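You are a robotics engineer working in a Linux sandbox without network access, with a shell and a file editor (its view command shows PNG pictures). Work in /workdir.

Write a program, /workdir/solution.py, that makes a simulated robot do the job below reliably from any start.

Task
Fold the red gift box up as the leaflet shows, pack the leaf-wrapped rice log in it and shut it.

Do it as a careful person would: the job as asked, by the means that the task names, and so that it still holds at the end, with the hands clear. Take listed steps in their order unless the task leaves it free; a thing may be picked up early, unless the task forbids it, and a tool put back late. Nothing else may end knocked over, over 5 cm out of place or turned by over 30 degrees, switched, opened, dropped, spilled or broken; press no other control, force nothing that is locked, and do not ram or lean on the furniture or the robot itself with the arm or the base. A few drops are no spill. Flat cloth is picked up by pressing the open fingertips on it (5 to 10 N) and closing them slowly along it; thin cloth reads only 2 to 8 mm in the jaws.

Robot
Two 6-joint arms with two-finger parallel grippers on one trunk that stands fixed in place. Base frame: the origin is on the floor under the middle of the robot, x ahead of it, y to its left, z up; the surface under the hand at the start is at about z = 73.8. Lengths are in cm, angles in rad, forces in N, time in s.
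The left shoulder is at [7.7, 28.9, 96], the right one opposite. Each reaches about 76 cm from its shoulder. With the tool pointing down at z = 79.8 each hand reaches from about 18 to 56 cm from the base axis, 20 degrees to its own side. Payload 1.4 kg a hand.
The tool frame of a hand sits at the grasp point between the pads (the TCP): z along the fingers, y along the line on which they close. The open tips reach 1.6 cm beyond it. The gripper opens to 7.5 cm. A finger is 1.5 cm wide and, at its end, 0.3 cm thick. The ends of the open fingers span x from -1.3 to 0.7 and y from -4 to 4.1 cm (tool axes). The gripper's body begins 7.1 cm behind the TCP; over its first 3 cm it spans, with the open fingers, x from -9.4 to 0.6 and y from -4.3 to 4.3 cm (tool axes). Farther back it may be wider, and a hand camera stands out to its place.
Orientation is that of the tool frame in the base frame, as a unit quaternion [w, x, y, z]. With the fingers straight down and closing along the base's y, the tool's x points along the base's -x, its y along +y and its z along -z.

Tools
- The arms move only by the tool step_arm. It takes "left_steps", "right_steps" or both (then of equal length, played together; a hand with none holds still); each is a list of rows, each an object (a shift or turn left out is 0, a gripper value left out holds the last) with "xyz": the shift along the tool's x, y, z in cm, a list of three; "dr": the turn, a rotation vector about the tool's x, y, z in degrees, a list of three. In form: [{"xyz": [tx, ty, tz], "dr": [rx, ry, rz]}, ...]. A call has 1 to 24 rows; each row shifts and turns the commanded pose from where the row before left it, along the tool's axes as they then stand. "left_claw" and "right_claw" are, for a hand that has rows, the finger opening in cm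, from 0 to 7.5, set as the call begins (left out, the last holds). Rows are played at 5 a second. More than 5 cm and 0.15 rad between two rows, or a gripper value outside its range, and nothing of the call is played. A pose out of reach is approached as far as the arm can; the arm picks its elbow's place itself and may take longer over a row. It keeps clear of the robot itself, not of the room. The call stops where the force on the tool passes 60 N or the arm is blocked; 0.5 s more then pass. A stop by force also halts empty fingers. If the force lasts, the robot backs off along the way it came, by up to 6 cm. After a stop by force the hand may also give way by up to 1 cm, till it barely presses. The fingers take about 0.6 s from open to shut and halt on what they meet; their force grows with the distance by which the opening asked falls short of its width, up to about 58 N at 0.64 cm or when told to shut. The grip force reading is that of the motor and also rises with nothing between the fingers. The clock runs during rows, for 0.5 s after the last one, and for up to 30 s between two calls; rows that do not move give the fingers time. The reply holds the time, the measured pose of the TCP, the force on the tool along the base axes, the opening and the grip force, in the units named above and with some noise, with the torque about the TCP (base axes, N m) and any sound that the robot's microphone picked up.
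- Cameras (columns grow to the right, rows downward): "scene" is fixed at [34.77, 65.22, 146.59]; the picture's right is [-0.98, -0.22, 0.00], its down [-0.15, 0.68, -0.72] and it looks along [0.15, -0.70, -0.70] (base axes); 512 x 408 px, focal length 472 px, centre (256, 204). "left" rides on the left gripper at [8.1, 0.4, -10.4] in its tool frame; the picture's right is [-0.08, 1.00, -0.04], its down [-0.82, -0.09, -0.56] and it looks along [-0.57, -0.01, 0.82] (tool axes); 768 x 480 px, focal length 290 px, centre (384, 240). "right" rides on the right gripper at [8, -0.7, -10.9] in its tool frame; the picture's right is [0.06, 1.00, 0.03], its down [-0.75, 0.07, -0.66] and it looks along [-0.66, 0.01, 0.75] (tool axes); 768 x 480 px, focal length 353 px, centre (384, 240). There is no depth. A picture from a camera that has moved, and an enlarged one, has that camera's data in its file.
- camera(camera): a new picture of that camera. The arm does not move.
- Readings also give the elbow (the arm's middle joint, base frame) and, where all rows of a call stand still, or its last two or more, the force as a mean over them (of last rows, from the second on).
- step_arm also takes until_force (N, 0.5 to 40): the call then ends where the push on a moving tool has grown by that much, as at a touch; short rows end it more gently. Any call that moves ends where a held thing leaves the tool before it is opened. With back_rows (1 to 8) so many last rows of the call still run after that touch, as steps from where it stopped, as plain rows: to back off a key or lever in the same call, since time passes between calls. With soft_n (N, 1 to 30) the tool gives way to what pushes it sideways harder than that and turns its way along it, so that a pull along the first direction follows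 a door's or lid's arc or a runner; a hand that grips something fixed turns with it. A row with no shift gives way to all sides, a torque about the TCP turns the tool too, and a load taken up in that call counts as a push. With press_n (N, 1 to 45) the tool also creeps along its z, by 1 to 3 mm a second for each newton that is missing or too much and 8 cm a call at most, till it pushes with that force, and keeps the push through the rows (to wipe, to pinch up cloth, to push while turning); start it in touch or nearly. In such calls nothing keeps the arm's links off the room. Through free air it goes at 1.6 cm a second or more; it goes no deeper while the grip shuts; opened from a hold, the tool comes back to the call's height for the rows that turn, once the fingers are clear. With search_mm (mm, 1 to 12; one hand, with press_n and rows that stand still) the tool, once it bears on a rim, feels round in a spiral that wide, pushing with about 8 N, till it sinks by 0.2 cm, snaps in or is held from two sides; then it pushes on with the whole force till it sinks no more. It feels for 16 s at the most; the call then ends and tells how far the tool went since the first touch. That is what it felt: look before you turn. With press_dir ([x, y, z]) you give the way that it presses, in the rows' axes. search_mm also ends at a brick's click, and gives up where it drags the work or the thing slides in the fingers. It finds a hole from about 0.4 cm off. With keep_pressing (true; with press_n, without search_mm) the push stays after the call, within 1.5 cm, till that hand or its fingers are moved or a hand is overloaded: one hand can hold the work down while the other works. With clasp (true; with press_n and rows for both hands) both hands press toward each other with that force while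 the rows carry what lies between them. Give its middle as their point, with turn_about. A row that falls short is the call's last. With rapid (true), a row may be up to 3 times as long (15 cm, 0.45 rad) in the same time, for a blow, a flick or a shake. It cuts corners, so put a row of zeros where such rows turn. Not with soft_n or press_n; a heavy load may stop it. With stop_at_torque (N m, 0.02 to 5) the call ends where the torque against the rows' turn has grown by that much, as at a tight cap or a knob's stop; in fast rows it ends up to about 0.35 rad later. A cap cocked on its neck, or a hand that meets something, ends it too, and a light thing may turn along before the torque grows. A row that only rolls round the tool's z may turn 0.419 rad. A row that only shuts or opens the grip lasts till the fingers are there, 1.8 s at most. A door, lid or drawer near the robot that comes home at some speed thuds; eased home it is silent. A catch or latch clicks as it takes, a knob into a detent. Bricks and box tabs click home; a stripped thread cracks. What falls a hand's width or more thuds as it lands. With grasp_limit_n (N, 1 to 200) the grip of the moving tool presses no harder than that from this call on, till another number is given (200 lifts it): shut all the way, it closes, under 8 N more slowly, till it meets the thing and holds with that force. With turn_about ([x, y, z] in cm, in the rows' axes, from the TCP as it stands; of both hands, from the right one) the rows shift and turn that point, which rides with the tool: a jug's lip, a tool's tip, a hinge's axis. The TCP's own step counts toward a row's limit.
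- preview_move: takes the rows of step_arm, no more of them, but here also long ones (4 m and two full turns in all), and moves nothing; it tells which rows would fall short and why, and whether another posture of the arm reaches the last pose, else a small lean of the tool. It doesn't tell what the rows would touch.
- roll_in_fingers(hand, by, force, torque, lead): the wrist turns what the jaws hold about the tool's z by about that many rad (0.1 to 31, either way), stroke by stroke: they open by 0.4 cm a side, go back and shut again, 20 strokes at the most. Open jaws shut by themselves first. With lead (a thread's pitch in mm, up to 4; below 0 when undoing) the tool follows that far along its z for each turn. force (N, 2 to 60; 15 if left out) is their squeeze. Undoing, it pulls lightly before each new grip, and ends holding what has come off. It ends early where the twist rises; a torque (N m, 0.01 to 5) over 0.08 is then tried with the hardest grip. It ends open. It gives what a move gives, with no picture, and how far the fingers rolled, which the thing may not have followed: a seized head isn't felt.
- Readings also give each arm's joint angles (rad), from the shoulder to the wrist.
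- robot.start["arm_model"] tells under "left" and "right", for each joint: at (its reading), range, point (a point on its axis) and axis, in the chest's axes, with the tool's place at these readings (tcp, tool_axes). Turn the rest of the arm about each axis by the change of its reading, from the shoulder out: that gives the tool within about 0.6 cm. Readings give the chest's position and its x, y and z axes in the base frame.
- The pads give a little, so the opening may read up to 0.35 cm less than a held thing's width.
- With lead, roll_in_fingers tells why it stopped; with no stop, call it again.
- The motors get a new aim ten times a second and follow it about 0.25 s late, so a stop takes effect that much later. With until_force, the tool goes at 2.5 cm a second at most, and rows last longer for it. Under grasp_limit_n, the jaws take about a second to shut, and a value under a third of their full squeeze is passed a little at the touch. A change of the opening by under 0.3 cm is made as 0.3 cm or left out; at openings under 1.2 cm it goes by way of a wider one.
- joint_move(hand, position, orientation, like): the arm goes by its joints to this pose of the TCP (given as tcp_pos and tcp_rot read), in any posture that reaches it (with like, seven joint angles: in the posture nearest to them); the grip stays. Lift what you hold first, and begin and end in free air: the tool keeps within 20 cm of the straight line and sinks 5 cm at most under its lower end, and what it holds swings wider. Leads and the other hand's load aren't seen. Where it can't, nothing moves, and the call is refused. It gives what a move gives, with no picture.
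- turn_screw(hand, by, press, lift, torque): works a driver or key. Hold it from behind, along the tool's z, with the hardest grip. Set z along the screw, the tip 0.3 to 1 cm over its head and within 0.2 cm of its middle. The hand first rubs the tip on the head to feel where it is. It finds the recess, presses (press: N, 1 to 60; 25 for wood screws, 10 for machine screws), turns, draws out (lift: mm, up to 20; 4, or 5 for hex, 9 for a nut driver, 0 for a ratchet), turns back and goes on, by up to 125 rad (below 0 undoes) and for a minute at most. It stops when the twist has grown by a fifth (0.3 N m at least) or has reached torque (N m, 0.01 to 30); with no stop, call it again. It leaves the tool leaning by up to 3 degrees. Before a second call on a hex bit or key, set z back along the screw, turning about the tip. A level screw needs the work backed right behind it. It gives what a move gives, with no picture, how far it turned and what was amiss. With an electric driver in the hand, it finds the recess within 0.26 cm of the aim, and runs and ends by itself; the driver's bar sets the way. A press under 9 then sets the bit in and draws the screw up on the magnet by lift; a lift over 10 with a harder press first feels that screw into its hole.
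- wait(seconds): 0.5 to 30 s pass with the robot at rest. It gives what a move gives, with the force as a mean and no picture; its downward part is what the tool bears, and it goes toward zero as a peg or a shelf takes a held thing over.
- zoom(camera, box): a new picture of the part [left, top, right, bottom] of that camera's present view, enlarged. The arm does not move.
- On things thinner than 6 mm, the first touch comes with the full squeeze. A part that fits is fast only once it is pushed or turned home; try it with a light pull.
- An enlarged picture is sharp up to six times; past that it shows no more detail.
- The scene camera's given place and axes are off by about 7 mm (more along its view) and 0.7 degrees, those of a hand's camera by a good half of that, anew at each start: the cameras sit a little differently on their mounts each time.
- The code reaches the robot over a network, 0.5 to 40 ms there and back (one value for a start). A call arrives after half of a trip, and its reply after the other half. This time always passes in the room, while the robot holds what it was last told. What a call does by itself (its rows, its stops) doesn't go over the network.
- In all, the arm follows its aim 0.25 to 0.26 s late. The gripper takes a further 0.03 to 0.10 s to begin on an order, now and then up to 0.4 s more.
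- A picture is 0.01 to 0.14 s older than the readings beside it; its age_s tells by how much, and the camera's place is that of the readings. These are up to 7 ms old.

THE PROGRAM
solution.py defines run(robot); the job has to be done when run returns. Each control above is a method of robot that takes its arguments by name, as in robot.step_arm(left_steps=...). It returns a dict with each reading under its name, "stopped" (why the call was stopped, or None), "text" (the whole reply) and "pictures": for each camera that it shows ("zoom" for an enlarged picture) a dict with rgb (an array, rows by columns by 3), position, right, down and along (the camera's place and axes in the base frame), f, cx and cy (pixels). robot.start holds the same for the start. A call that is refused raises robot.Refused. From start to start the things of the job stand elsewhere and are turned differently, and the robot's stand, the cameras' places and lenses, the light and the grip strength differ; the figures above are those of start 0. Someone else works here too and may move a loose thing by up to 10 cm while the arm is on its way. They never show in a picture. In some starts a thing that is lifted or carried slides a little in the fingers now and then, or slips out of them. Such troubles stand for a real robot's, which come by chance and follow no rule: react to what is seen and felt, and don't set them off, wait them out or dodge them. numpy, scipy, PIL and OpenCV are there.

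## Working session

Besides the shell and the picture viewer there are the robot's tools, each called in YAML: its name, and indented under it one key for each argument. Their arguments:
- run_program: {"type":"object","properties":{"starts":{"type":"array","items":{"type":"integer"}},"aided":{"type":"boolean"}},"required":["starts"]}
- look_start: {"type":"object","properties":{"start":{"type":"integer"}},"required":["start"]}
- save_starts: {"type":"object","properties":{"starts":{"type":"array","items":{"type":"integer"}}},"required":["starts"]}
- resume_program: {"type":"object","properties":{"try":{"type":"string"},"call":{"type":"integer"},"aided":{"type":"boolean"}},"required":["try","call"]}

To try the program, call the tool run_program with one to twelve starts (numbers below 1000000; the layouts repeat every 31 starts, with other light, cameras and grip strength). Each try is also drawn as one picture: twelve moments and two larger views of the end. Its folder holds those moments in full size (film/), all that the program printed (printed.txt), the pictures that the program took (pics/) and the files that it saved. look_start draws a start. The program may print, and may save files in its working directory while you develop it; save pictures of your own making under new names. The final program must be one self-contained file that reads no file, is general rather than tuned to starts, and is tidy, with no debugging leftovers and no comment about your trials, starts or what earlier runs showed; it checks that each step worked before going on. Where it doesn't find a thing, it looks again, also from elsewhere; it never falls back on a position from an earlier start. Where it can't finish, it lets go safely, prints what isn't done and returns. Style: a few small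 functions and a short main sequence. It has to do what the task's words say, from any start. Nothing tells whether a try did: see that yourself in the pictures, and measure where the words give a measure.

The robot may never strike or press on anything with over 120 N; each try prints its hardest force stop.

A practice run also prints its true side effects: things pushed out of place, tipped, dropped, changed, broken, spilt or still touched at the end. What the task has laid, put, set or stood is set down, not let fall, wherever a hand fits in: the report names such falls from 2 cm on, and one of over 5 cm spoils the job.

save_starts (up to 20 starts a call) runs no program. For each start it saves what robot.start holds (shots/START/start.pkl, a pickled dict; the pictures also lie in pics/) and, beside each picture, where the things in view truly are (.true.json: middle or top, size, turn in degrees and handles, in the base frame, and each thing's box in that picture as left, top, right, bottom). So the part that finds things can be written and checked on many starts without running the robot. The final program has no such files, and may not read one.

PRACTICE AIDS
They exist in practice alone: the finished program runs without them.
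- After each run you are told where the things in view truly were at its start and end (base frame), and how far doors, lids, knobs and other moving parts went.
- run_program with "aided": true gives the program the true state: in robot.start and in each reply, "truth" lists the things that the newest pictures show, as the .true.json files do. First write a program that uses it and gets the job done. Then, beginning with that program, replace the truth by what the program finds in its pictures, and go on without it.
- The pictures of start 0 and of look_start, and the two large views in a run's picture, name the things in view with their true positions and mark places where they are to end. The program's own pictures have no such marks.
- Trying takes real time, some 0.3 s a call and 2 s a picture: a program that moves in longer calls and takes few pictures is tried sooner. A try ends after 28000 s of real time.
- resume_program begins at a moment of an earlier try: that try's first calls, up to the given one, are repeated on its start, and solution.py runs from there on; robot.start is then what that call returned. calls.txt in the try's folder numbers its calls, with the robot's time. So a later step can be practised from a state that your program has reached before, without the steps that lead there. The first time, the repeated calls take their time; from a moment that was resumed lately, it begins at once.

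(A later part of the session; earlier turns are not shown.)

```bash
cd /workdir && cat dev/e_moves.py dev/d_things.py
```

```text
# ------------------------------------------------------------ moving things

BALANCE, DRAG_RADIUS = 5.4, 13.5


def posture(arm, p, R, margin=0.06, gives=(0,)):
    """Motor angles for a fingertip pose, tried from several rolls of the wrist, or None."""
    for give, roll in itertools.product(gives, (0, 1.4, -1.4)):
        q = arm.reach(p, R, vec(0.5 * arm.side, 0.6, 1.7, 0.6, 1.57, roll), margin, give)
        if q is not None:
            return q
    return None


def clearance(rig, arm, postures):
    """For each posture, the least gap to the other arm, the things, the table and the robot's stand."""
    other = rig.arms[arm is rig.left]
    fixed = np.concatenate([other.bulk(other.q)] + list(rig.things.values()))
    gaps = []
    for balls in map(arm.bulk, postures):
        x, y, z, r = balls.T
        room = np.min([z, np.maximum(x - 17, z - 12), np.maximum(y + 29, z - 7)], axis=0)
        gaps.append((np.minimum(room, (cdist(balls[:, :3], fixed[:, :3]) - fixed[:, 3]).min(1)) - r).min())
    return np.array(gaps)


def home(arm):
    return vec(28, 25 * arm.side, 26), attitude(124 * arm.side, 36, -56 * arm.side)


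def travel(rig, arm, goal, claw=None, rest=0):
    """Swing an arm to a posture by the shortest of a few ways that keeps clear of everything."""
    stops = [np.clip(q - [turn, lift, 0, -lift, 0, 0], *(arm.limits + [0.05, -0.05]).T)
             for q in (arm.aim, goal) for turn, lift in ((0, 0.25), (0, 0.55), (-0.35 * arm.side, 0.2))]
    stops.insert(3, posture(arm, *home(arm)))
    ways = [np.array([arm.aim, *via, goal]) for count in range(4) for via in itertools.combinations(stops, count)]
    enough, best = min(1.5, *clearance(rig, arm, ways[0])) - 0.3, (-np.inf, None)
    for way in sorted(ways, key=lambda way: np.linalg.norm(np.diff(way, axis=0), axis=1).sum()):
        gap = clearance(rig, arm, np.linspace(way[:-1], way[1:], 12).reshape(-1, 6)).min()
        best = max(best, (gap, way), key=lambda found: found[0])
        if gap > enough:
            break
    track = [q for start, end in zip(best[1], best[1][1:]) for q in arm.swing(start, end)]
    if not rig.play({arm: track + [goal] * rest}, {arm: claw}):
        raise Trouble(f"the {arm.name} arm was stopped on its way")


def fly(rig, arm, pose, claw=None, rest=0):
    goal = posture(arm, *pose, 0.0, (0, 0.2))
    if goal is None:
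        raise Trouble(f"the {arm.name} hand cannot reach {np.round(pose[0], 1)}")
    travel(rig, arm, goal, claw, rest)


def stand_by(rig, *arms):
    """Hands up and aside, their cameras on the work."""
    for arm in arms or rig.arms:
        if arm is not rig.holder and abs(arm.q - posture(arm, *home(arm))).max() > 0.08:
            fly(rig, arm, home(arm), 7.5, rest=1)
            if abs(arm.q-arm.aim).max()>0.02: print('   DESYNC?',arm.name,arm.q-arm.aim)
            rig.anchor(arm, arm.aim)


def spot_log(rig):
    """The log's place, from wherever it shows best."""
    for attempt in range(2):
        views = [rig.overview()] + [rig.look(arm) for arm in rig.arms if attempt]
        place, shown = max(filter(None, map(find_log, views)), key=lambda found: found[1], default=(None, 0))
        if shown > (0.4 if attempt else 0.8):
            return place
        stand_by(rig)
    raise Trouble("the log is not in sight")


def astride(log, pointing, floor):
    """The pose with a finger on either side of the log, as deep as the hand's body and a floor for the fingertips allow."""
    across = unit(np.cross(pointing, heading(np.degrees(log[2]))))
    p, R = laid(log, LOG_RADIUS * UP) + 1.3 * pointing, np.c_[np.cross(across, pointing), across, pointing]
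    corners = (0.6, 2.75, 0, floor), (-0.5, 2.75, 0, floor), (-10, 5, -7, 0.5), (10.5, 2.5, -9.5, 0.5), (-8, 3, -20, 0.5)
    low = max(least - p[2] - R[2] @ [x, side * y, z] for x, y, z, least in corners for side in (1, -1))
    return p + pointing * max(low, 0) / pointing[2], R


def above(p, R):
    return p + 4 * UP - 4 * R[:, 2], R


def plan_slide(arm, log, goal):
    """Poses astride the log that turn it where it lies to a goal's heading and push it there, or None."""
    def leaning(place):
        out = laid(place, (0, 0, 0)) - arm.points[0] * [1, 1, 0]
        spare = 48 - 3 * (unit(out) @ heading(np.degrees(place[2]))) ** 2
        lean = np.radians(np.clip(2.4 * (np.linalg.norm(out) - spare), 0, 44))
        return astride(place, np.sin(lean) * unit(out) - np.cos(lean) * UP, -0.3)

    holds = laid(log, [(u, 0, 0) for u in (0, 1.5, -1.5, 3, -3)])[:, :2]
    hold = min(holds, key=lambda p: max(np.linalg.norm(p - arm.points[0, :2]), 63))
    for turn, flip in itertools.product(sorted((goal[2] - log[2]) % np.pi - vec(0, np.pi), key=abs), (0, np.pi)):
        start = vec(*hold, log[2] + flip)
        places = np.r_[np.linspace(start, start + (turn + np.clip(turn, -0.25, 0.25)) * UP, 8),
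                       np.linspace(start + turn * UP, vec(*goal[:2], start[2] + turn), 6)]
        poses = list(map(leaning, places))
        if all(posture(arm, *pose, 0.0, (0.1,)) is not None for pose in poses):
            return poses
    return None


def plan_carry(arm, log, box):
    """The most upright grip that reaches the log and its place in the box, as a pose for each, or None."""
    def grip(place, pitch, tilt):
        axis = np.degrees(place[2])
        return astride(place, rot(heading(axis) * np.radians(tilt)) @ attitude(axis, pitch, axis)[:, 2], 0.5)

    ways = itertools.product(range(-40, 41, 10), range(-20, 21, 10), (0, np.pi), (-np.pi / 2, np.pi / 2))
    for pitch, tilt, flip, turn in sorted(ways, key=lambda way: abs(way[0]) + 1.6 * abs(way[1])):
        poses = grip(log + flip * UP, pitch, tilt), grip(vec(*box.at(0.6, 0)[:2], box.place[2] + turn), pitch, 0)
        if all(p[2] < 2.3 and posture(arm, p + lift * UP, R) is not None for p, R in poses for lift in (0, 8)):
            return poses
    return None


def straddle_log(rig, plan):
    """Set the right fingers loosely round the log, checking above it and beside it that it stays. Returns the planned poses."""
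    def sighted(*views):
        return [found[0] for found in (find_log(view, log, 18) for view in views) if found and found[1] > 0.7]

    arm, log, down = rig.right, spot_log(rig), False
    stand_by(rig, rig.left)
    for _ in range(8):
        poses = plan(log)
        if not poses:
            break
        fly(rig, arm, above(*poses[0]), 7.5, rest=2)
        if down:
            rig.move(arm, poses[:1], 1.5, rest=1)
            if all(np.linalg.norm((seen - log)[:2]) < 3 for seen in sighted(rig.look(arm), rig.overview())):
                rig.grip(arm, 5.1, 8, grasp_limit_n=3)
                return poses
            rig.move(arm, [above(*poses[0])], 1.5, rest=1); print('   log MOVED')
        before, log = log, (sighted(rig.look(arm)) or [spot_log(rig)])[0]; print('   log',log-before)
        down = np.linalg.norm((log - before)[:2]) < 2
    raise Trouble("the log is out of reach")


def let_go(rig, arm):
    rig.grip(arm, min(arm.opening + 1.4, 7.5), grasp_limit_n=200)
    rig.move(arm, [above(*arm.tip(arm.aim))], 1.5)
    stand_by(rig, arm)


def put_log_aside(rig):
    """Slide the log broadside to its waiting place without squeezing it; only from far off is it gripped and drawn."""
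    arm, spot = rig.right, rig.log_spot
    for stroke in range(7):
        log = spot_log(rig); print('log miss',spot-log,log_truth(rig))
        there = np.linalg.norm((spot - log)[:2]) < 2.5 + 0.3 * stroke
        if there and abs(np.sin(spot[2] - log[2])) < 0.4:
            return
        draw = not there and (np.linalg.norm(log[:2] - arm.points[0, :2]) > 65.5 or stroke > 2)
        goal = vec(*log[:2], spot[2]) if there else vec(*spot[:2], log[2] if draw else np.radians(bearing(spot - log) + 90))
        poses = straddle_log(rig, lambda log: plan_slide(arm, log, goal))
        if draw:
            rig.grip(arm, 0, 5, grasp_limit_n=4.5)
        rig.move(arm, poses, 1.2, rest=1); say(rig,'slid %d %.1f'%(draw,arm.opening),arm)
        let_go(rig, arm)
    raise Trouble("the log could not be put aside")


def shove_points():
    """Points on straight and open stretches of the blank's edge, and the way in at each (complex, from its balance)."""
    polygon = np.float32(mirrored(OUTLINE))

    def depth(z):
        return cv2.pointPolygonTest(polygon, (z.real, z.imag), True)

    points, outward = (samples[::3] @ [1, 1j, 0] for samples in outline_samples())
    good = [depth(p + 1.6 * n) < -1.5 and min(depth(p + 1.1j * n), depth(p - 1.1j * n)) > -0.1 for p, n in zip(points, outward)]
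    return points[good, None] - BALANCE, -outward[good, None]


def plan_shove(rig, place, goal):
    """The arm and its fingertips' way for the first of the few pushes that bring the blank nearest to a goal."""
    contact, inward = shove_points()
    spin = (contact.conj() * inward).imag / DRAG_RADIUS ** 2 + 1e-9
    turns = np.exp(1j * spin * np.r_[0, 1.5:4:0.5, 4:20] / (1 + (spin * DRAG_RADIUS) ** 2))
    shifts = inward * (turns - 1) / (1j * spin)
    shoulders, log = np.array([complex(*arm.points[0, :2]) for arm in rig.arms]), rig.things["log"] @ [1, 1j, 0, 0]
    (middle, facing), (aim, aim_facing) = ((complex(*laid(p, (BALANCE, 0, 0))[:2]), np.exp(1j * p[2])) for p in (place, goal))

    def pushes(middle, facing):
        """For each point of contact and length of push: the place reached, the fingertips, the arm, the miss, the cost."""
        middle, facing = middle + facing * shifts, facing * turns
        finger, rim = middle + facing * contact, middle[..., None] + facing[..., None] * contact.ravel()
        nearer = abs(finger[..., :1] - shoulders).argmin(-1)[..., None]
        out = finger - shoulders[nearer]
        away = np.maximum((facing * inward / out * abs(out)).real, 0)
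        safe = (abs(out) + 14 * away ** 1.5 < 56.5) & (finger.real > 28) & (abs(finger.real - np.polyval(rig.edge, finger.imag)) > 3.5)
        safe = np.logical_and.accumulate(safe & (abs(finger - log[1]) > 12), -1) & (shifts != 0)
        room = np.min([*(abs(rim - end) - 4 for end in log), rim.imag + 26, rig.centre[0] + 24 - rim.real], (0, -1))
        room = np.minimum(room, middle.real - np.polyval(rig.edge, middle.imag) - 6.5)
        cramped = np.maximum.accumulate(np.maximum(np.minimum(room[..., :1], 0) - room, 0), -1)
        miss = np.hypot(abs(middle - aim), 16 * np.angle(facing / aim_facing))
        return middle, facing, finger, nearer, miss, np.where(safe, 0.5 + 0.15 * miss + 4 * cramped, np.inf)

    middles, facings, fingers, nearer, miss, cost = pushes(middle, facing)
    at, to, first, best = middles, facings, np.arange(cost.size).reshape(cost.shape), (np.inf, 0)
    for _ in range(5):
        order = np.argsort(cost + miss, axis=None)
        best = min(best, ((cost + miss).flat[order[0]], first.flat[order[0]]))
        cells = np.round(at.flat[order] / 2.5) + 1000 * np.round(np.angle(to.flat[order]) / 0.15)
        at, to, first, so_far = (a.flat[order[np.sort(np.unique(cells, return_index=True)[1])[:120]]][:, None, None]
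                                 for a in (at, to, first, cost))
        at, to, _, _, miss, cost = pushes(at, to)
        cost, first = cost + so_far, np.broadcast_to(first, cost.shape)
    if np.isinf(best[0]):
        raise Trouble("the flat box is out of reach")
    i, j = np.unravel_index(best[1], middles.shape)
    rig.pred=middles[i,j]-BALANCE*facings[i,j],np.degrees(np.angle(facings[i,j])),contact[i,0]+BALANCE,inward[i,0]
    way = np.r_[fingers[i, 0] - 1.3 * facing * inward[i], fingers[i, :j + 1]] - 0.35 * inward[i] * np.r_[facing, facings[i, :j + 1]]
    return rig.arms[nearer[i, 0]], np.c_[way.real, way.imag, np.zeros(len(way))]


def shove(rig, arm, way):
    """Draw the shut fingertips over the table along a way, trailing so that they don't dig in."""
    def axes(out, along):
        lean = np.clip(3 * (np.linalg.norm(out) - 46), 0, 30) * unit(out) - np.clip(10 + 15 * unit(out) @ along, 0, 22) * along
        return attitude(bearing(out) + turned, np.linalg.norm(lean), bearing(lean))

    out, along = (way - arm.points[0]) * [1, 1, 0], unit(np.gradient(way, axis=0))
    turned = 92 * np.sign(np.cross(out[0], along[0])[2])
    turns = list(map(axes, out, along))
    stand_by(rig, rig.arms[arm is rig.left])
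    fly(rig, arm, (way[0] + 4 * UP, turns[0]), claw=0)
    rig.move(arm, [(way[0], turns[0])] + [arm.pressing(p, R, 4 * d - 5 * UP) for p, R, d in zip(way, turns, along * (way != way[0]))], 1.2)
    lag = np.clip((way[-1] - arm.tip()[0]) @ along[-1], 0, 3)
    rig.move(arm, [arm.pressing(way[-1], turns[-1], (4 + 1.3 * lag) * along[-1] - 5 * UP)], 1.0)
    print('   lag %.1f %.1f'%(lag,(way[-1]-arm.tip()[0])@along[-1]),arm.force.round(),end=' ')
    rig.move(arm, [(arm.tip()[0] - 0.5 * along[-1] + lift * UP, None) for lift in (0, 4)], 1.5)


def apart(place, other):
    """How far two places differ, a turn counting as its way at 20 cm."""
    return np.linalg.norm(np.r_[place[:2] - other[:2], 40 * np.sin((place[2] - other[2]) / 2)])


def bring_blank(rig, box, goal):
    for stroke in range(24):
        if apart(box.place, goal) < np.interp(stroke, [6, 16], [2.5, 6.5]):
            return box.place
        shove(rig, *plan_shove(rig, box.place, goal))
        stand_by(rig)
        views = [rig.look(rig.left), rig.look(rig.right), rig.overview()]
        box = fit_box(Box(search_blank(*views)[0]), views, [], (12, 6, 3)); say(rig,'shoved '+pl(box)+' pred %.0f,%.0f %.0f'%(rig.pred[0].real,rig.pred[0].imag,rig.pred[1]))
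    raise Trouble("the flat box could not be slid into reach")

# ------------------------------------------------------ the log and the table

LOG_RADIUS, LOG_CORE = 2.25, 4.0


def yellowness(colours):
    return (colours[..., 1] - colours[..., 2]) / (colours[..., 1] + colours[..., 2] + 20)


def find_log(view, around=(52, -8), radius=36):
    """The log's place (x, y, heading of its axis in rad) and how well its shape shows (0 to 1), or None."""
    colours, cells = table_map(view, LOG_RADIUS)
    red, yellow = redness(colours), yellowness(colours)
    near = np.linalg.norm(cells[..., :2] - around[:2], axis=-1) < radius
    coloured = near & (red + yellow > 0.14)
    if coloured.sum() < 200:
        return None
    green = near & (red < min(np.percentile(red[coloured], 35) - 0.06, 0.07)) & (yellow > 0.13)
    green = cv2.morphologyEx(green.astype(np.uint8), cv2.MORPH_CLOSE, np.ones((5, 5), np.uint8))
    count, labels = cv2.connectedComponents(cv2.morphologyEx(green, cv2.MORPH_OPEN, np.ones((3, 3), np.uint8)))
    blobs = [labels == i for i in range(1, count) if 40 < (labels == i).sum() < 700]
    if not blobs:
        return None
    blob = max(blobs, key=lambda b: np.nansum(yellow[b] - 2 * red[b]))
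    middle = cells[blob].mean(0)
    close = np.linalg.norm(cells - middle, axis=-1) < 12
    rays, evidence = unit(cells[close] - view.p), np.where(blob, 1.0, -1.0 * coloured)[close]

    def cover(place):
        core = laid(place, [(u, 0, LOG_RADIUS) for u in np.linspace(-LOG_CORE, LOG_CORE, 9)]) - view.p
        gap = np.sqrt(abs((core ** 2).sum(1) - (rays @ core.T) ** 2).min(1))
        return np.clip(LOG_RADIUS + 0.5 - gap, 0, 1)

    first = max((vec(*middle[:2], turn) for turn in np.arange(0, np.pi, 0.15)), key=lambda p: cover(p) @ evidence)
    place = minimize(lambda p: -cover(p) @ evidence, first, method="Nelder-Mead",
                     options={"initial_simplex": first + np.eye(4, 3) * [1, 1, 0.15], "xatol": 0.01}).x
    return place, cover(place) @ (evidence > 0) / max(cover(place).sum(), 0.8 * blob.sum())


def bare_table(view, box):
    """Which cells of the table's map show bare table top."""
    colours = table_map(view, cell=1.0)[0]
    points, outward = outline_samples()
    rim = view.colours(view.project(laid(box.place, [points + 1.5 * outward])))[0]
    hue, rim = (np.stack([redness(c), yellowness(c)], -1) for c in (colours, rim))
    return (abs(hue - np.median(rim[rim.sum(1) > 0.12], axis=0)) < [0.04, 0.075]).all(-1)


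def find_room(views, box, log):
    """The table's near edge (x as a polynomial of y), where to fold the box (x, y), and where the log can wait meanwhile."""
    cells = table_map(views[0], cell=1.0)[1]
    free = sum(cv2.morphologyEx(bare_table(view, box).astype(np.uint8), cv2.MORPH_OPEN, np.ones((3, 3))) * weight
               for view, weight in zip(views, [3] + [1] * len(views))) >= 3
    free = free.astype(np.uint8)
    for points in (box.edges(), laid(log, mirrored([(-8, 4), (8, 4)]) @ np.eye(2, 3))):
        cv2.fillConvexPoly(free, cv2.convexHull(np.round((points - cells[0, 0])[:, 1::-1]).astype(np.int32)), 1)
    free = cv2.morphologyEx(free, cv2.MORPH_CLOSE, np.ones((3, 3)))
    y = np.arange(-25, 30)

    def step_at(line):
        rows = np.round(line[0] + line[1] * y - cells[0, 0, 0]).astype(int) + np.arange(-5, 5)[:, None]
        return (free[rows, y - int(cells[0, 0, 1])].mean(1) * np.sign(np.arange(-5, 5) + 0.5)).sum()

    edge, slope = max(itertools.product(range(14, 42), np.arange(-0.4, 0.41, 0.04)), key=step_at)
    centre = vec(np.interp(edge, [26, 38], [43, 47]), 3)
    clearance = cv2.distanceTransform(free, cv2.DIST_L2, 5)
    spots = [vec(*centre + (far * heading(way))[:2], np.radians(way + 80)) for far in (29, 31) for way in range(-60, -34, 5)]
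    return (slope, edge), centre, max(spots, key=lambda s: min(clearance[tuple((s[:2] - cells[0, 0, :2]).astype(int))], 9)
                                      - 0.1 * np.linalg.norm(s[:2] - centre - [19, -22]))
```

```bash
cd /workdir && cat dev/h_steps.py dev/g_lid.py
```

```text
# ---------------------------------------------------------------- the steps

def expect(rig, bends=(), place=None):
    """Note what a move should have done to the box, so that the hands keep clear of it."""
    before = rig.box.edges()
    rig.box = Box(rig.box.place if place is None else place, {**rig.box.angles, **dict(bends)})
    rig.things["box"] = np.pad(np.r_[before, rig.box.edges()], ((0, 0), (0, 1)), constant_values=0.5)
    return rig.box


def survey(rig, bends=(), place=None):
    """Look how the box stands now, given what a move should have done to it."""
    box = expect(rig, bends, place)
    stand_by(rig)
    for _ in range(3):
        around = np.r_[box.edges(), Box(box.place).edges(), [box.at(5, 0, 21)]]
        before, box = box, find_box(box, [rig.look(rig.left), rig.look(rig.right), rig.overview(around)], bends)
        if apart(box.place, before.place) < 5:
            break
    rig.box = box
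    rig.things["box"] = np.pad(box.edges(), ((0, 0), (0, 1)))
    return box


def until(rig, done, tries, failure):
    """Yields the box as last seen, kept near its place, for as long as it isn't done."""
    for _ in range(tries):
        if done(rig.box):
            return
        put_in_place(rig, 3)
        yield rig.box
    if not done(rig.box):
        raise Trouble(failure)


def set_up(rig):
    box = Box(calibrate(rig))
    rig.edge, rig.centre, rig.log_spot = find_room([rig.overview()] + [s[0] for arm in rig.arms for s in arm.sightings], box, spot_log(rig))
    say(rig,'cal %s %s %s'%(pl(box),rig.centre,rig.log_spot)); print([a.errors for a in rig.arms])
    put_log_aside(rig)
    rig.things["log"] = np.c_[laid(rig.log_spot, [(u, 0, 2) for u in (-4, 0, 4)]), [3] * 3]
    rig.box = box
    for arm in rig.arms: arm.sightings=[]


def lay_ready(rig):
    """Slide the blank between the hands with its lid to the left, and calibrate them there."""
    goal = vec(rig.centre[0], 6, np.radians(94))
    bring_blank(rig, Box(spot_blank(rig)[0]), goal)
    rig.box, rig.goal = Box(calibrate(rig)), goal; print([a.errors for a in rig.arms])
    for arm in rig.arms: arm.sightings=[]
    survey(rig)


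def put_in_place(rig, slack=0):
    """Slide the box back if it has strayed from where the hands can work on it."""
    for _ in range(5):
        walled = rig.box.angles["front"] > 70 or rig.box.angles["back"] > 50
        if rig.holder or apart(rig.box.place, rig.goal) < slack + (3 if walled else 7.5):
            return
        survey(rig, place=(turn_box if walled else bring_blank)(rig, rig.box, rig.goal))
    raise Trouble("the box could not be slid into place")


def raise_front(rig):
    for box in until(rig, lambda box: box.angles["front"] > 70, 16, "the front wall does not stay up"):
        pry(rig, rig.left, box, "front", -2.8, 90, 143, hold=4)
        survey(rig, {"front": min(box.angles["front"] + 20, 86)})
    lay_wall_over(rig, rig.box, 166)
    survey(rig, {"front": 88, "left front ear": -6, "right front ear": -6})


def hold_base(rig):
    if not rig.holder:
        put_in_place(rig)
        hold_down(rig, rig.right, rig.box.at(1.5, 1), rig.box.hand(90, 25, 0, 3))
        rig.holder = rig.right
    return rig.box


def raise_back(rig):
    for box in until(rig, lambda box: box.angles["back"] + box.angles["lid"] > 24, 16, "the lid could not be lifted"):
        if box.angles["tuck"] > 10:
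            lift_lid(rig, hold_base(rig))
            survey(rig, {"back": 36, "lid": 3, "tuck": 18})
        else:
            release(rig)
            pry(rig, rig.left, box, "tuck", 2, 90, 60, most=42)
            survey(rig, {"tuck": box.angles["tuck"] + 12})
    for _ in until(rig, lambda box: box.angles["back"] > 74, 3, "the back wall does not stay up"):
        bend_back_wall(rig, hold_base(rig), 148, 4)
        survey(rig, {"back": 82, "lid": -20, "tuck": 12})


def face_front(rig):
    rig.goal = vec(np.clip(np.polyval(rig.edge, 3) + 8.5, 42, 45), 3, 0)
    put_in_place(rig)


def lift_sides(rig):
    for arm in rig.arms:
        inner = arm.name + " inner"
        for box in until(rig, lambda box: box.slope(inner) > 8.5, 14, "a side could not be lifted"):
            pry(rig, arm, box, inner, 1.5 * arm.side, 180, 50, most=35)
            survey(rig, {inner: 12})


def release(rig):
    """Take the holding hand off the box."""
    arm, rig.holder = rig.holder, None
    if arm:
        rig.grip(arm, 4, grasp_limit_n=200)
        lift_off(rig, arm)
        stand_by(rig, arm)


def fold_ears(rig):
    for (arm, holder), (bend, hold) in itertools.product((rig.arms[::-1], rig.arms), ((162, 3), (172, 5), (178, 8))):
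        box = rig.box
        loose = [wall for wall in ("back", "front") if box.angles[f"{arm.name} {wall} ear"] < 86]
        if loose:
            hold_down(rig, holder, box.at(-1.2, -4.6 * arm.side), box.hand(180, 14, 90 * arm.side, 25))
            for wall in loose:
                fold_ear(rig, arm, box, wall, bend, hold)
            lift_off(rig, holder)
            survey(rig, {f"{arm.name} {wall} ear": 92 for wall in loose})
    if min(rig.box.angles[name] for name in NAMES if name.endswith("ear")) < 78:
        raise Trouble("an ear does not stay in")


def locked(box, arm):
    """A side that is not locked springs open."""
    return box.angles[arm.name + " outer"] > 80


def roll_side(rig, arm, steady):
    parts = outer, _, inner = [f"{arm.name} {part}" for part in ("outer", "top", "inner")]
    for _ in until(rig, lambda box: locked(box, arm), 5, "a side does not lock"):
        steady(rig)
        if rig.box.angles[outer] + min(rig.box.slope(inner), 80) / 4 < 38:
            scoop_side(rig, arm, rig.box)
            survey(rig, dict(zip(parts, (45, 5, 20))))
        else:
            turn_side_in(rig, arm, rig.box)
            release(rig)
            lock_side(rig, arm, rig.box)
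            survey(rig, dict.fromkeys(parts, 90))
    press_rim(rig, arm, rig.box)
    if not locked(survey(rig, dict.fromkeys(parts, 90)), arm):
        raise Trouble("a side has come undone")


def hold_back_wall(rig):
    for box in until(rig, lambda box: rig.holder and box.angles["back"] > 80, 4, "the back wall could not be held upright"):
        if rig.holder:
            release(rig)
            box = survey(rig, {"back": 78})
        hold_ear(rig, rig.right, box, "back")
        survey(rig, {"back": 89, "right back ear": 90})


def hold_left_side(rig):
    if not rig.holder:
        hold_side(rig, rig.left, rig.box)
        survey(rig)


def roll_left(rig):
    hold_ear(rig, rig.right, rig.box, "front")
    release(rig)
    survey(rig, {"front": 87})
    roll_side(rig, rig.left, hold_back_wall)


def roll_right(rig):
    """This side is rolled farther left, so that the leaning hand clears the things on the right of the table."""
    rig.goal[1] = 11
    put_in_place(rig)
    roll_side(rig, rig.right, hold_left_side)
    rig.goal[1] = 3


def pack(rig):
    tries = until(rig, lambda box: np.linalg.norm(spot_log(rig)[:2] - box.place[:2]) < 4, 3, "the log is not in the box")
    for box, squeeze in zip(tries, (5, 6.5, 7.5)):
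        if not plan_carry(rig.right, spot_log(rig), box):
            put_log_aside(rig)
        pack_log(rig, box, squeeze)
        survey(rig)
    rig.things.pop("log", None)


def fold_flaps(rig):
    for box in until(rig, lambda box: box.angles["tuck"] > 48, 3, "the tuck flap does not stay bent"):
        hold_wing(rig, rig.right, box)
        expect(rig, {"lid": 0})
        fold_tuck(rig, box, 115)
        draw_back(rig, rig.right, 5, 9)
        survey(rig, {"lid": -5, "tuck": 60})
    for arm in rig.arms:
        wing = arm.name + " wing"
        for box in until(rig, lambda box: box.angles[wing] > 86, 3, "a wing does not stay bent"):
            fold_wing(rig, arm, box, 1.05)
            survey(rig, {wing: 95})


def shut(rig):
    for box in until(rig, lambda box: box.angles["lid"] > 78, 1, "the lid does not stay shut"):
        fly(rig, rig.right, behind_box(box, 4), 0)
        rig.move(rig.right, [behind_box(box, 0)], 1.0)
        rig.holder = rig.right
        shut_lid(rig, survey(rig), 123)
        rig.holder = None
        rig.move(rig.right, [behind_box(box, 4)], 1.5)
        survey(rig, {"lid": 90, "tuck": 92})


def hands_off(rig):
    """Let go of everything and draw both hands clear."""
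    rig.holder = None
    for arm in sorted(rig.arms, key=lambda arm: -arm.tip()[0][2]):
        with contextlib.suppress(Trouble):
            if arm.tip()[0][2] < 22:
                draw_back(rig, arm, min(arm.opening + 2.5, 7.5), 7)
        with contextlib.suppress(Trouble):
            stand_by(rig, arm)


def carry_out(rig, step):
    """Do a step, starting it afresh when it goes wrong. Returns whether it is done."""
    for attempt in range(3):
        try:
            if rig.goal is not None:
                if attempt:
                    survey(rig, rig.box.angles)
                put_in_place(rig)
            step(rig)
            return True
        except (Trouble, rig.robot.Refused) as trouble:
            print(f"Trouble in {step.__name__}: {trouble}"); where(trouble)
            hands_off(rig)
    return False


STEPS = set_up, lay_ready, raise_front, raise_back, face_front, lift_sides, fold_ears, roll_left, roll_right, pack, fold_flaps, shut

# ------------------------------------------------------------------ the lid

def at_wing(arm, box, v, ahead, opening):
    """The hand's pose beside the upright lid, with its front fingertip `ahead` of the lid's plane."""
    return by_finger(box.at(5.1 - ahead, arm.side * v, 10.7), box.hand(90 * arm.side, slant=64), opening, -heading(box.heading))


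def work_wing(rig, arm, box, steps):
    for step in steps:
        rig.move(arm, [at_wing(arm, box, *step)], 1.0, claw=step[2], grasp_limit_n=200)


def hold_wing(rig, arm, box):
    """Gather the lid upright by a flat wing and pinch that."""
    ahead = 3.75 + 6 * np.tan(np.radians(box.angles["lid"]))
    fly(rig, arm, at_wing(arm, box, 16, ahead, 7.5), 7.5)
    work_wing(rig, arm, box, [(7.5, ahead, 7.5), (7.5, 2, 4), (7.5, 0, 0)])


def hold_tuck(rig, arm, box):
    """Pinch the tuck flap and stand the lid upright with it."""
    def pose(lid, far):
        u, z, _ = 9.96 * heading(90 + lid) + far * heading(90 + lid + box.angles["tuck"])
        return box.at(5.1 + u, 2 * arm.side, 5.8 + z), box.hand(90 * arm.side, lid + box.angles["tuck"])

    fly(rig, arm, pose(box.angles["lid"], 8), 4)
    rig.move(arm, [pose(box.angles["lid"], 1.5)], 1.5)
    rig.grip(arm, 0, grasp_limit_n=30)
    rig.move(arm, [pose(0, 1.5)])


def draw_back(rig, arm, opening, far):
    rig.grip(arm, opening, grasp_limit_n=200)
    p, R = arm.tip()
    rig.move(arm, [(p - far * R[:, 2], R)], 1.5)


def fold_wing(rig, arm, box, gap):
    """Sweep a wing round from behind with the jaws open and squeeze it toward the lid."""
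    holder = rig.arms[arm is rig.left]
    hold_tuck(rig, holder, box)
    fly(rig, arm, at_wing(arm, box, 16, -1.5, 5.2), 5.2)
    for step in [(12, -1.5, 5.2), (11.6, 1.5, 5.2), (10.4, 3, 5.2), (8.3, 3.6, 5.2), (5.9, 3.1, 4.4), (5.9, 1.8, 2.3), (5.9, gap - 0.1, gap)]:
        work_wing(rig, arm, box, [step])
    rig.grip(arm, None, 20); own(rig,arm,'wing %.2f'%arm.opening,holder)
    work_wing(rig, arm, box, [(6, 2.8, 4), (16, 2.8, 4)])
    draw_back(rig, holder, 4, 6.5)


def on_tuck(box, v, lid, tuck, lean, far, off=0.0):
    """The left hand's pose with its shut fingertips on the outside of the tuck flap, for given bends of lid and flap."""
    u, z, _ = 9.96 * heading(90 + lid) + far * heading(90 + lid + tuck) + (0.2 + off) * heading(lid + tuck)
    return box.at(5.15 + u, v, 5.8 + z), box.hand(90, lean, 0, 25)


def fold_tuck(rig, box, bend):
    arm, first = rig.left, box.angles["tuck"]
    way = [on_tuck(box, 2.5, 0, tuck, np.interp(tuck, [75, 120], [3, 35]), 4.5) for tuck in np.linspace(first, bend, 9)]
    fly(rig, arm, on_tuck(box, 2.5, 0, first, 5, 4.5, 2.5), 0)
    rig.move(arm, way, 1.0); own(rig,arm,'tuck',rig.right)
    rig.grip(arm, None, 10)
    rig.move(arm, way[:3:-1] + [(way[4][0] + 5 * UP, None)], 1.5)


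def behind_box(box, gap):
    """The right hand's pose with the edge of its shut fingers along the back wall."""
    return box.at(5.75 + gap, -3.3 - 2 * gap, 3.2 + gap / 2), box.hand(180, 64, 90)


def shut_lid(rig, box, bend):
    """Straddle the tuck flap's crease: one fingertip keeps the flap bent in while the other lowers the lid."""
    arm, back = rig.left, heading(box.heading)

    def lid_point(lid, far):
        u, z, _ = far * heading(90 + lid) + 0.1 * heading(lid)
        return box.at(5.1 + u, -3, 5.8 + z)

    def straddle(lid, tuck, off=0.0):
        p, R = on_tuck(box, -3, lid, tuck, max(lid + tuck / 2 - 90, 3, 14 - 0.4 * lid), 3.3, off)
        normal = np.cross(heading(box.heading + 90), lid_point(lid, 1) - lid_point(lid, 0))
        opening = np.clip(abs((lid_point(lid, 0) - p) @ normal / (R[:, 1] @ normal)), 2.7, 4.5)
        return by_finger(p, R, opening, -back), opening

    first, lead = (box.angles["lid"], box.angles["tuck"]), np.zeros(3)
    steps = [straddle(*step) for step in (*np.linspace(first, (np.clip(first[0] + 6, 32, 50), bend - 10), 5), (54, bend), (68, bend))]
    steps += [(by_finger(lid_point(lid, 6.7), box.hand(90, lean, 0, 25), opening, back), opening)
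              for lid, lean, opening in ((71, 25, 3.8), (75, 10, 4.4), (82, -5, 4.9), (90, -12, 4.9))]
    fly(rig, arm, *straddle(*first, 3))
    for (p, R), opening in steps:
        rig.move(arm, [(p + lead, R)], 0.8, claw=opening); own(rig,arm,'%s %.1f'%(p-arm.tip()[0],opening))
        lead = np.clip(lead + 0.6 * (p - arm.tip()[0]), -1.2, 1.2)
    rig.move(arm, [arm.pressing(p, R, -4 * UP)], 0.8, rest=40); shot(rig,box,'pressed',arm,(0,0))
    lift_off(rig, arm)
```

```bash
cd /workdir && cat dev/f_fold.py
```

```text
# ------------------------------------------------------------------ folding

def hold_down(rig, arm, p, R, opening=0):
    fly(rig, arm, (p + 9 * UP, R), opening)
    rig.move(arm, [(p + UP, R), (p, R), arm.pressing(p, R, -11 * UP)], 1.5)


def by_finger(point, R, opening, way):
    """The hand's pose that puts at `point` the fingertip which lies toward `way`."""
    return point - R[:, 1] * np.sign(R[:, 1] @ way) * opening / 2, R


def pry(rig, arm, box, name, along, camera, bend, hold=0, most=58):
    """Bend a flap up from a panel that lies flat: one fingertip presses behind the crease,
    the other squeezes the flap, and the hand tips over."""
    _, crease, way, corners = PANELS[name]
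    outward, angle = np.degrees(np.arctan2(way[1], way[0])), box.slope(name)
    crease, due = (laid(place, crease + along * np.cross(UP, way)) for place in (box.place, rig.goal))
    out, across = heading(box.heading + outward), heading(box.heading + outward + 90)
    span = ((corners - PANELS[name][1]) @ way).max() * np.cos(np.radians(angle))
    flat = angle < 9
    opening, press = 7.5 if angle > 60 else min(span + 1.8, 7.5), 22 if flat else 10

    def axes(lean):
        return box.hand(camera, lean, outward, 6)

    def tipped(lean, press, share=0.0, slide=0.0):
        at = pivot + slide * across
        return arm.pressing(*by_finger(at, axes(lean), arm.opening, -out), -press * UP, at + share * arm.opening * out)

    def tell(): print('|%.2f %.2f t%.1f'%(arm.opening,((arm.tip()[0]-crease)@out-arm.opening/2*abs(arm.tip()[1][:,1]@out)),np.degrees(np.arcsin(arm.tip()[1][:,2]@out))),'F%.0f g%.0f'%(arm.force[2],rig.reply[arm.name+'_grip_force']),end=' ')
    p = crease + (0 if angle > 60 else span + 0.5 - opening / 2) * out + CARD * UP
    fly(rig, arm, (p + 7.5 * UP, axes(4)), opening)
    landing = arm.pressing(p, axes(-1.5), -press * UP, p - opening / 4 * out) if flat else arm.pressing(p, axes(-1.5), -5 * UP)
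    rig.move(arm, [(p + 0.5 * UP, axes(-1.5)), landing], 1.0)
    rig.grip(arm, 0, grasp_limit_n=7 if flat else 4)
    pivot = (arm.tip()[0] - out * arm.opening / 2) * [1, 1, 0] + CARD * UP
    print('   pry',name,round(angle),round(bend),end=' '); tell()
    if arm.opening < 1:
        rig.grip(arm, 0, grasp_limit_n=15)
        way = [tipped(lean, 1.5) for lean in np.linspace(-5, min(bend - 90, 61), 10)]
        back = way[::-1]
    else:
        top = np.clip(bend - angle - 6, 15, most)
        way = [tipped(-1.5, press, share) for share in np.linspace(0.25, 0, 14) if flat]
        way += [tipped(lean, np.interp(lean, [10, 40], [press, 10])) for lean in np.r_[-1.5:6:0.35 if flat else 2, 8:top:3.5, top]]
        astray = np.clip((due - crease) @ across, -2.5, 2.5)
        back = [tipped(top, 8, 0, astray)] + [tipped(lean, 3, 0, astray) for lean in np.r_[top:top / 2:-6]]
    rig.move(arm, way, rest=5 * hold); tell()
    rig.move(arm, back); tell()
    rig.grip(arm, min(arm.opening + 2, 7.5), grasp_limit_n=200)
    rig.move(arm, [(arm.tip()[0] + 7.5 * UP, None)]); print()


def lay_wall_over(rig, box, bend):
    """Hold the base with the left hand and press the front wall down toward it with the right."""
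    arm, R = rig.right, box.hand(90, 48, 0, 14)

    def on_wall(angle, off=0.25):
        u, z, _ = 4.0 * heading(angle) + off * heading(angle - 90)
        return box.at(-5.09 - u, 1.5, z + CARD / 2), R

    hold_down(rig, rig.left, box.at(2.8, 2.5), box.hand(90, 22, 180, 10))
    fly(rig, arm, on_wall(box.angles["front"], 2), 0)
    way = [on_wall(angle) for angle in np.linspace(box.angles["front"], bend, 8)]
    rig.move(arm, way + [arm.pressing(*way[-1], -3 * UP)], 1.0, rest=20); own(rig,arm,'over %d'%bend,rig.left)
    rig.move(arm, way[::-1] + [on_wall(85, 3)], 1.5)
    lift_off(rig, rig.left)


def lift_off(rig, arm, far=8.0):
    p, R = arm.tip()
    rig.move(arm, [(p, R), (p + far * UP, R)], 1.5)


def on_lid(box, wall, slope, far, radius=5.71):
    """The left hand's pose `far` up a lid of some slope, when the back wall stands at an angle."""
    u, z, _ = radius * heading(wall) + far * heading(slope)
    return box.at(5.09 + u, 2.5, z + CARD / 2), box.hand(90, 90 - slope, 180, 26 if radius < 6 else 14)


def lift_lid(rig, box):
    """Pinch the tuck flap and draw it up, taut, so that the lid stays off the table."""
    arm, edge = rig.left, 15.67 + 5.22 * np.cos(np.radians(box.angles["tuck"]))
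    before, under = (by_finger(*on_lid(box, 0.3, 33, 0, radius), 6, -UP) for radius in (edge + 4, edge - 1.7))
    fly(rig, arm, (before[0] + 5 * UP, before[1]), 6)
    rig.move(arm, [before, under], 1.2, rest=1)
    rig.move(arm, [on_lid(box, 0, 33, 3.5, 15.67)], 0.5, claw=0, grasp_limit_n=20)
    way = [on_lid(box, angle, 33 + 0.7 * angle, 3.5, 15.67 + angle / 130) for angle in range(10, 81, 10)]
    rig.move(arm, way, 1.5, rest=15); own(rig,arm,'up',rig.right)
    rig.move(arm, way[:2:-1], 1.5)
    draw_back(rig, arm, 4.5, 5)


def bend_back_wall(rig, box, bend, hold):
    """Clamp the lid, press the back wall on its crease with it and swing it in past upright."""
    arm, along, push = rig.left, heading(box.heading), 3.0
    wall, slope = box.angles["back"], box.angles["back"] + box.angles["lid"]
    fly(rig, arm, on_lid(box, wall, slope + box.angles["tuck"] / 3.5, 18), 7.5)
    rig.move(arm, [on_lid(box, wall, slope + box.angles["tuck"] / 3.5, 13)], 1.5)
    rig.move(arm, [on_lid(box, wall, slope, 12), on_lid(box, wall, slope, 8.2)], 1.2, claw=4.5, rest=1)
    rig.grip(arm, 0, grasp_limit_n=25)
    p, R = on_lid(box, wall, slope, 0)
    down = (p - on_lid(box, wall, slope, 1)[0]) @ R
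    far = (p - arm.tip()[0]) @ R @ down
    for angle in [*range(int(wall) + 15, 90, 15), 96, 106, 112, 113, 124, 136, bend, bend]:
        radial, tangent = (along * u + UP * z for u, z, _ in (heading(angle), heading(angle + 90)))
        p, R = on_lid(box, angle, np.interp(angle, [wall, 96, 113, 150], [slope, 72, 77, 114]), far)
        press = np.interp(angle, [80, 100, 113, 130, 148], [0, 5, 10, 7, 3])
        rig.move(arm, [arm.pressing(p, R, push * tangent - press * radial, p + far * R @ down)], 1.0)
        if angle == 113:
            shot(rig,box,'leaving',rig.right,(8,0))
            rig.move(rig.right, [(box.at(0.5, 2.5, 2), None), (box.at(-1, 2.5, 7), None)], 1.5)
            rig.holder = None
            stand_by(rig, rig.right)
        hinge = arm.tip()[0] + far * arm.tip()[1] @ down - box.at(5.09, 0, CARD / 2)
        if angle == 112 and hinge @ along > 1.2:
            raise Trouble("the back wall does not follow the lid")
        if angle > 120:
            slid = hinge @ along + np.sqrt(max(5.65 ** 2 - hinge[2] ** 2, 1))
            box, hinge = box.changed(slid * along), hinge - slid * along
        push = np.clip(push - 1.2 * hinge @ tangent, 0, 7)
        if angle>95: shot(rig,box,'%d push %.1f far %.2f a %.0f %s'%(angle,push,far,np.degrees(np.arctan2(hinge[2],hinge@along)),box.place),None,(8,0))
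    rig.grip(arm, None, 5 * hold + 1)
    rig.move(arm, [on_lid(box, *pose, far + 0.3) for pose in np.linspace((bend, 110), (88, 86), 7)], 1.2)
    rig.grip(arm, 4.5, grasp_limit_n=200)
    rig.move(arm, [on_lid(box, 88, 86, 11), on_lid(box, 88, 88, 16.5)])


def turn_box(rig, box, goal):
    """Take the box by its front wall, with the grip that gets farthest, and slide it toward a place. Returns the place reached."""
    places = np.linspace(box.place, goal, 15)

    def reachable(arm, camera):
        way = [(at.at(-5.2, 4 * arm.side, 3), at.hand(camera * arm.side, slant=12)) for at in map(Box, places)]
        q = posture(arm, way[0][0] + 6 * UP, way[0][1], 0.0, (0, 0.2))
        for count, pose in enumerate(way):
            q = None if q is None else arm.reach(*pose, q)
            if q is None:
                return arm, way[:count]
        return arm, way

    arm, way = max((reachable(arm, camera) for camera in (90, -90) for arm in rig.arms), key=lambda found: len(found[1]))
    if len(way) < 2:
        raise Trouble("the box is out of reach")
    fly(rig, arm, (way[0][0] + 6 * UP, way[0][1]), 4)
    rig.move(arm, way[:1], 1.5, rest=1)
    rig.grip(arm, 0, grasp_limit_n=25)
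    rig.move(arm, way, 1.0, rest=2)
    rig.grip(arm, 3, grasp_limit_n=200)
    lift_off(rig, arm, 6)
    return places[len(way) - 1]


def fold_ear(rig, arm, box, wall, bend, hold):
    """Sweep an ear in with the shut fingertips, low down, while the other hand holds the box."""
    side, end = arm.side, -1 if wall == "front" else 1

    def pose(angle, aside=0.0):
        out, inward, _ = 3.3 * heading(angle) + 0.5 * heading(angle - 90)
        u, z, _ = 1.4 * heading(box.angles[wall]) + max(inward, 0) * heading(box.angles[wall] + 90)
        yaw, lean = (np.interp(angle, [30, 120, 160], part) for part in (
            ([25, 8, 2], [55, 55, 48]) if wall == "front" else ([0, 28, 50], [55, 53, 48])))
        return (box.at(end * (5.09 + u - min(inward, 0)), side * (8.85 + out + aside), z + 0.7 * aside),
                box.hand(180 + side * yaw, lean, side * (yaw - 90)))

    first = box.angles[f"{arm.name} {wall} ear"] - 25
    fly(rig, arm, pose(first, 5), 0)
    way = [pose(angle) for angle in np.linspace(first, bend, 10)]
    rig.move(arm, way + [arm.pressing(*way[-1], 1.2 * end * heading(box.heading))], 1.0, rest=5 * hold); own(rig,arm,'ear %s'%(way[-1][0]-arm.tip()[0]))
    rig.move(arm, [pose(115), pose(90), pose(80, 7)], 1.5)


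def hold_ear(rig, arm, box, wall):
    """Pinch an ear and tip it down onto the base, which stands its wall upright."""
    end, upright = (-1, 0) if wall == "front" else (1, max(24, 100 - box.angles[wall]))
    last = min(93, 134 - upright)

    def pose(angle):
        u, z, _ = 2.6 * heading(angle) + 2.8 * heading(angle + 90)
        return box.at(end * (5.09 + u), 8.9 * arm.side, z), box.hand(180, slant=upright + end * (angle - 90))

    p, R = pose(box.angles[wall])
    fly(rig, arm, (p + 6 * UP, R), 5)
    rig.move(arm, [(p, R)], 1.5, rest=1)
    rig.grip(arm, 0, grasp_limit_n=15)
    rig.holder = arm
    rig.move(arm, [pose(last), arm.pressing(*pose(last), -4 * UP)], 0.7); own(rig,arm,'pressed')
    (p, R), axis, crease = arm.tip(), heading(box.heading + 90 * end), box.at(5.09 * end, 8.9 * arm.side, CARD / 2)
    for turn in np.radians(np.arange(0, 12, 1.5)):
        back = rot(axis * turn)
        rig.move(arm, [arm.pressing(crease + back @ (p - crease), back @ R, -4 * UP, crease)])
        if rotvec(arm.tip()[1] @ R.T) @ axis > np.radians(3):
            break
    own(rig,arm,'eased')


def at_side(arm, box, v, z, lean=57, opening=0):
    """The hand's pose that puts its inner fingertip at a point of the plane in which its side of the box rolls up."""
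    R = box.hand(180, lean, -90 * arm.side, 32 if opening else np.interp(z, [1, 7], [14, 32]))
    return by_finger(box.at(1.3, arm.side * v, z), R, opening, heading(box.heading - 90 * arm.side))


def scoop_side(rig, arm, box):
    """Get under a side's lifted edge and swing it up toward the ears."""
    edge = 15.27 + 5.53 * np.cos(np.radians(box.slope(arm.name + " inner")))
    fly(rig, arm, at_side(arm, box, edge + 1.2, 5), 0)
    way = [(edge + 1.2, 0.1), (edge - 1.8, 0), (edge - 2, 2.5), (18, 5), (16.3, 7.2), (14.4, 8.5), (12.4, 9.3), (10, 9.4), (7.8, 9.3)]
    rig.move(arm, [at_side(arm, box, *step) for step in way], 1.0, rest=10); own(rig,arm,'up',rig.holder)
    rig.move(arm, [at_side(arm, box, 17, 10)], 1.5)


def turn_side_in(rig, arm, box):
    """Back the outer wall with one fingertip, swing the inner wall down over the ears with the other, and squeeze."""
    fly(rig, arm, at_side(arm, box, 21, 7.5, 55, 5.6), 5.6)
    for step in [(19, 5.8, 55, 5.6), (13.7, 5.8, 55, 5.6), (11.4, 7.1, 55, 5.6), (8.7, 7.4, 55, 5.6), (7.5, 6.6, 52, 5.6),
                 (5.3, 7.0, 39, 5.6), (4.2, 5.8, 14, 5.2), (4.6, 4.2, 4, 4.7), (5.5, 2.5, 2, 3.8), (6.4, 1.6, 0, 2.9), (7.5, 2, 0, 1.8)]:
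        p, R = at_side(arm, box, *step)
        rig.move(arm, [(p, R)], 1.0, claw=step[3], grasp_limit_n=200); own(rig,arm,'%.1f %.1f'%(step[0],arm.tip()[0][2]-p[2]),rig.holder)
        if arm.tip()[0][2] > p[2] + 1.7:
            raise Trouble("an inner wall does not fold over")
    rig.move(arm, [at_side(arm, box, 8.55, 2.2, 0, 0.6)], 0.4, claw=0, grasp_limit_n=37, rest=5); own(rig,arm,'shut %.2f'%arm.opening,rig.holder)
    if arm.opening < 0.4:
        raise Trouble("an inner wall is not between the jaws")


def lock_side(rig, arm, box):
    """Rock the squeezing jaws inward: the inner fingertip drags the inner wall down until its tab enters the base."""
    def rocked(lean, press, lever):
        p, R = at_side(arm, box, 8.55, 2, -lean, 0.6 + 3.9 * np.sin(np.radians(lean)))
        return arm.pressing(p, R, -press * UP, box.at(1.3, (8.8 - lever) * arm.side, 2))

    for lean, press, lever in ((0, 12, 0), (4, 18, 6), (8, 24, 6.3), (12, 28, 5.7), (16, 30, 5.3), (20, 32, 5)):
        rig.move(arm, [rocked(lean, press, lever)], 0.7, rest=3); own(rig,arm,'lean %d is %.0f gap %.2f g%.0f z%.1f'%(lean,np.degrees(np.arcsin(arm.tip()[1][2,1])),arm.opening,rig.reply[arm.name+'_grip_force'],arm.tip()[0][2]),rig.arms[arm is rig.left])
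        if "click" in rig.reply["text"]:
            break
    rig.move(arm, [rocked(lean, 6, 3)], 2.0, claw=0, grasp_limit_n=4); own(rig,arm,'eased %.2f'%arm.opening,rig.arms[arm is rig.left])
    rig.move(arm, [arm.tip()], claw=arm.opening + 1, grasp_limit_n=200, rest=1)
    rig.move(arm, [at_side(arm, box, 4.8, 2.8, 3, 7.5)], 0.4, claw=7.5)
    lift_off(rig, arm)


def press_rim(rig, arm, box):
    """Press a side wall's top home; the fingertips stand staggered, so that one is sure to be on it."""
    p, R = box.at(-1.5, 8.65 * arm.side, 5.9), box.hand(75 * arm.side, slant=-5)
    fly(rig, arm, (p + 4 * UP, R), 2.6)
    way = [arm.pressing(p, R, -press * (UP + 0.15 * heading(box.heading + 90 * arm.side))) for press in (0, 8, 16, 24)]
    rig.move(arm, way, 1.0, rest=10); own(rig,arm,'rim %s'%(arm.tip()[0]-p),rig.arms[arm is rig.left])
    rig.move(arm, way[::-1] + [(p + 4 * UP, R)], 2.0)


def hold_side(rig, arm, box):
    """Pinch a finished side wall and press the box on the table with it."""
    p, R = box.at(-1.2, 8.83 * arm.side, 2.5), box.hand(180, slant=36)
    fly(rig, arm, (p + 6 * UP, R), 4)
    rig.move(arm, [(p, R)], 1.5, rest=1)
    rig.grip(arm, 0, grasp_limit_n=15)
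    rig.holder = arm
    rig.move(arm, [arm.pressing(p, R, -4 * UP)])


def pack_log(rig, box, squeeze):
    """Grip the log softly and carry it over the box's side and down onto the base, for as long as the jaws feel it."""
    arm = rig.right
    p, R = straddle_log(rig, lambda log: plan_carry(arm, log, box))[1]
    rig.grip(arm, 0, 8, grasp_limit_n=squeeze); print('gripped %.2f/%.1f'%(arm.opening,arm.squeeze))
    beside = p + 24 * heading(box.heading - 90)
    for way in ([(arm.tip(arm.aim)[0] + 5 * UP, None)], [(beside + 10.5 * UP, R), (p + 10.5 * UP, R)], [(p + CARD * UP, R)]):
        if arm.opening > 3.4:
            rig.move(arm, way, 1.3, rest=2); shot(rig,box,'carried %.2f/%.1f %s'%(arm.opening,arm.squeeze,log_truth(rig)),arm)
    let_go(rig, arm)
```

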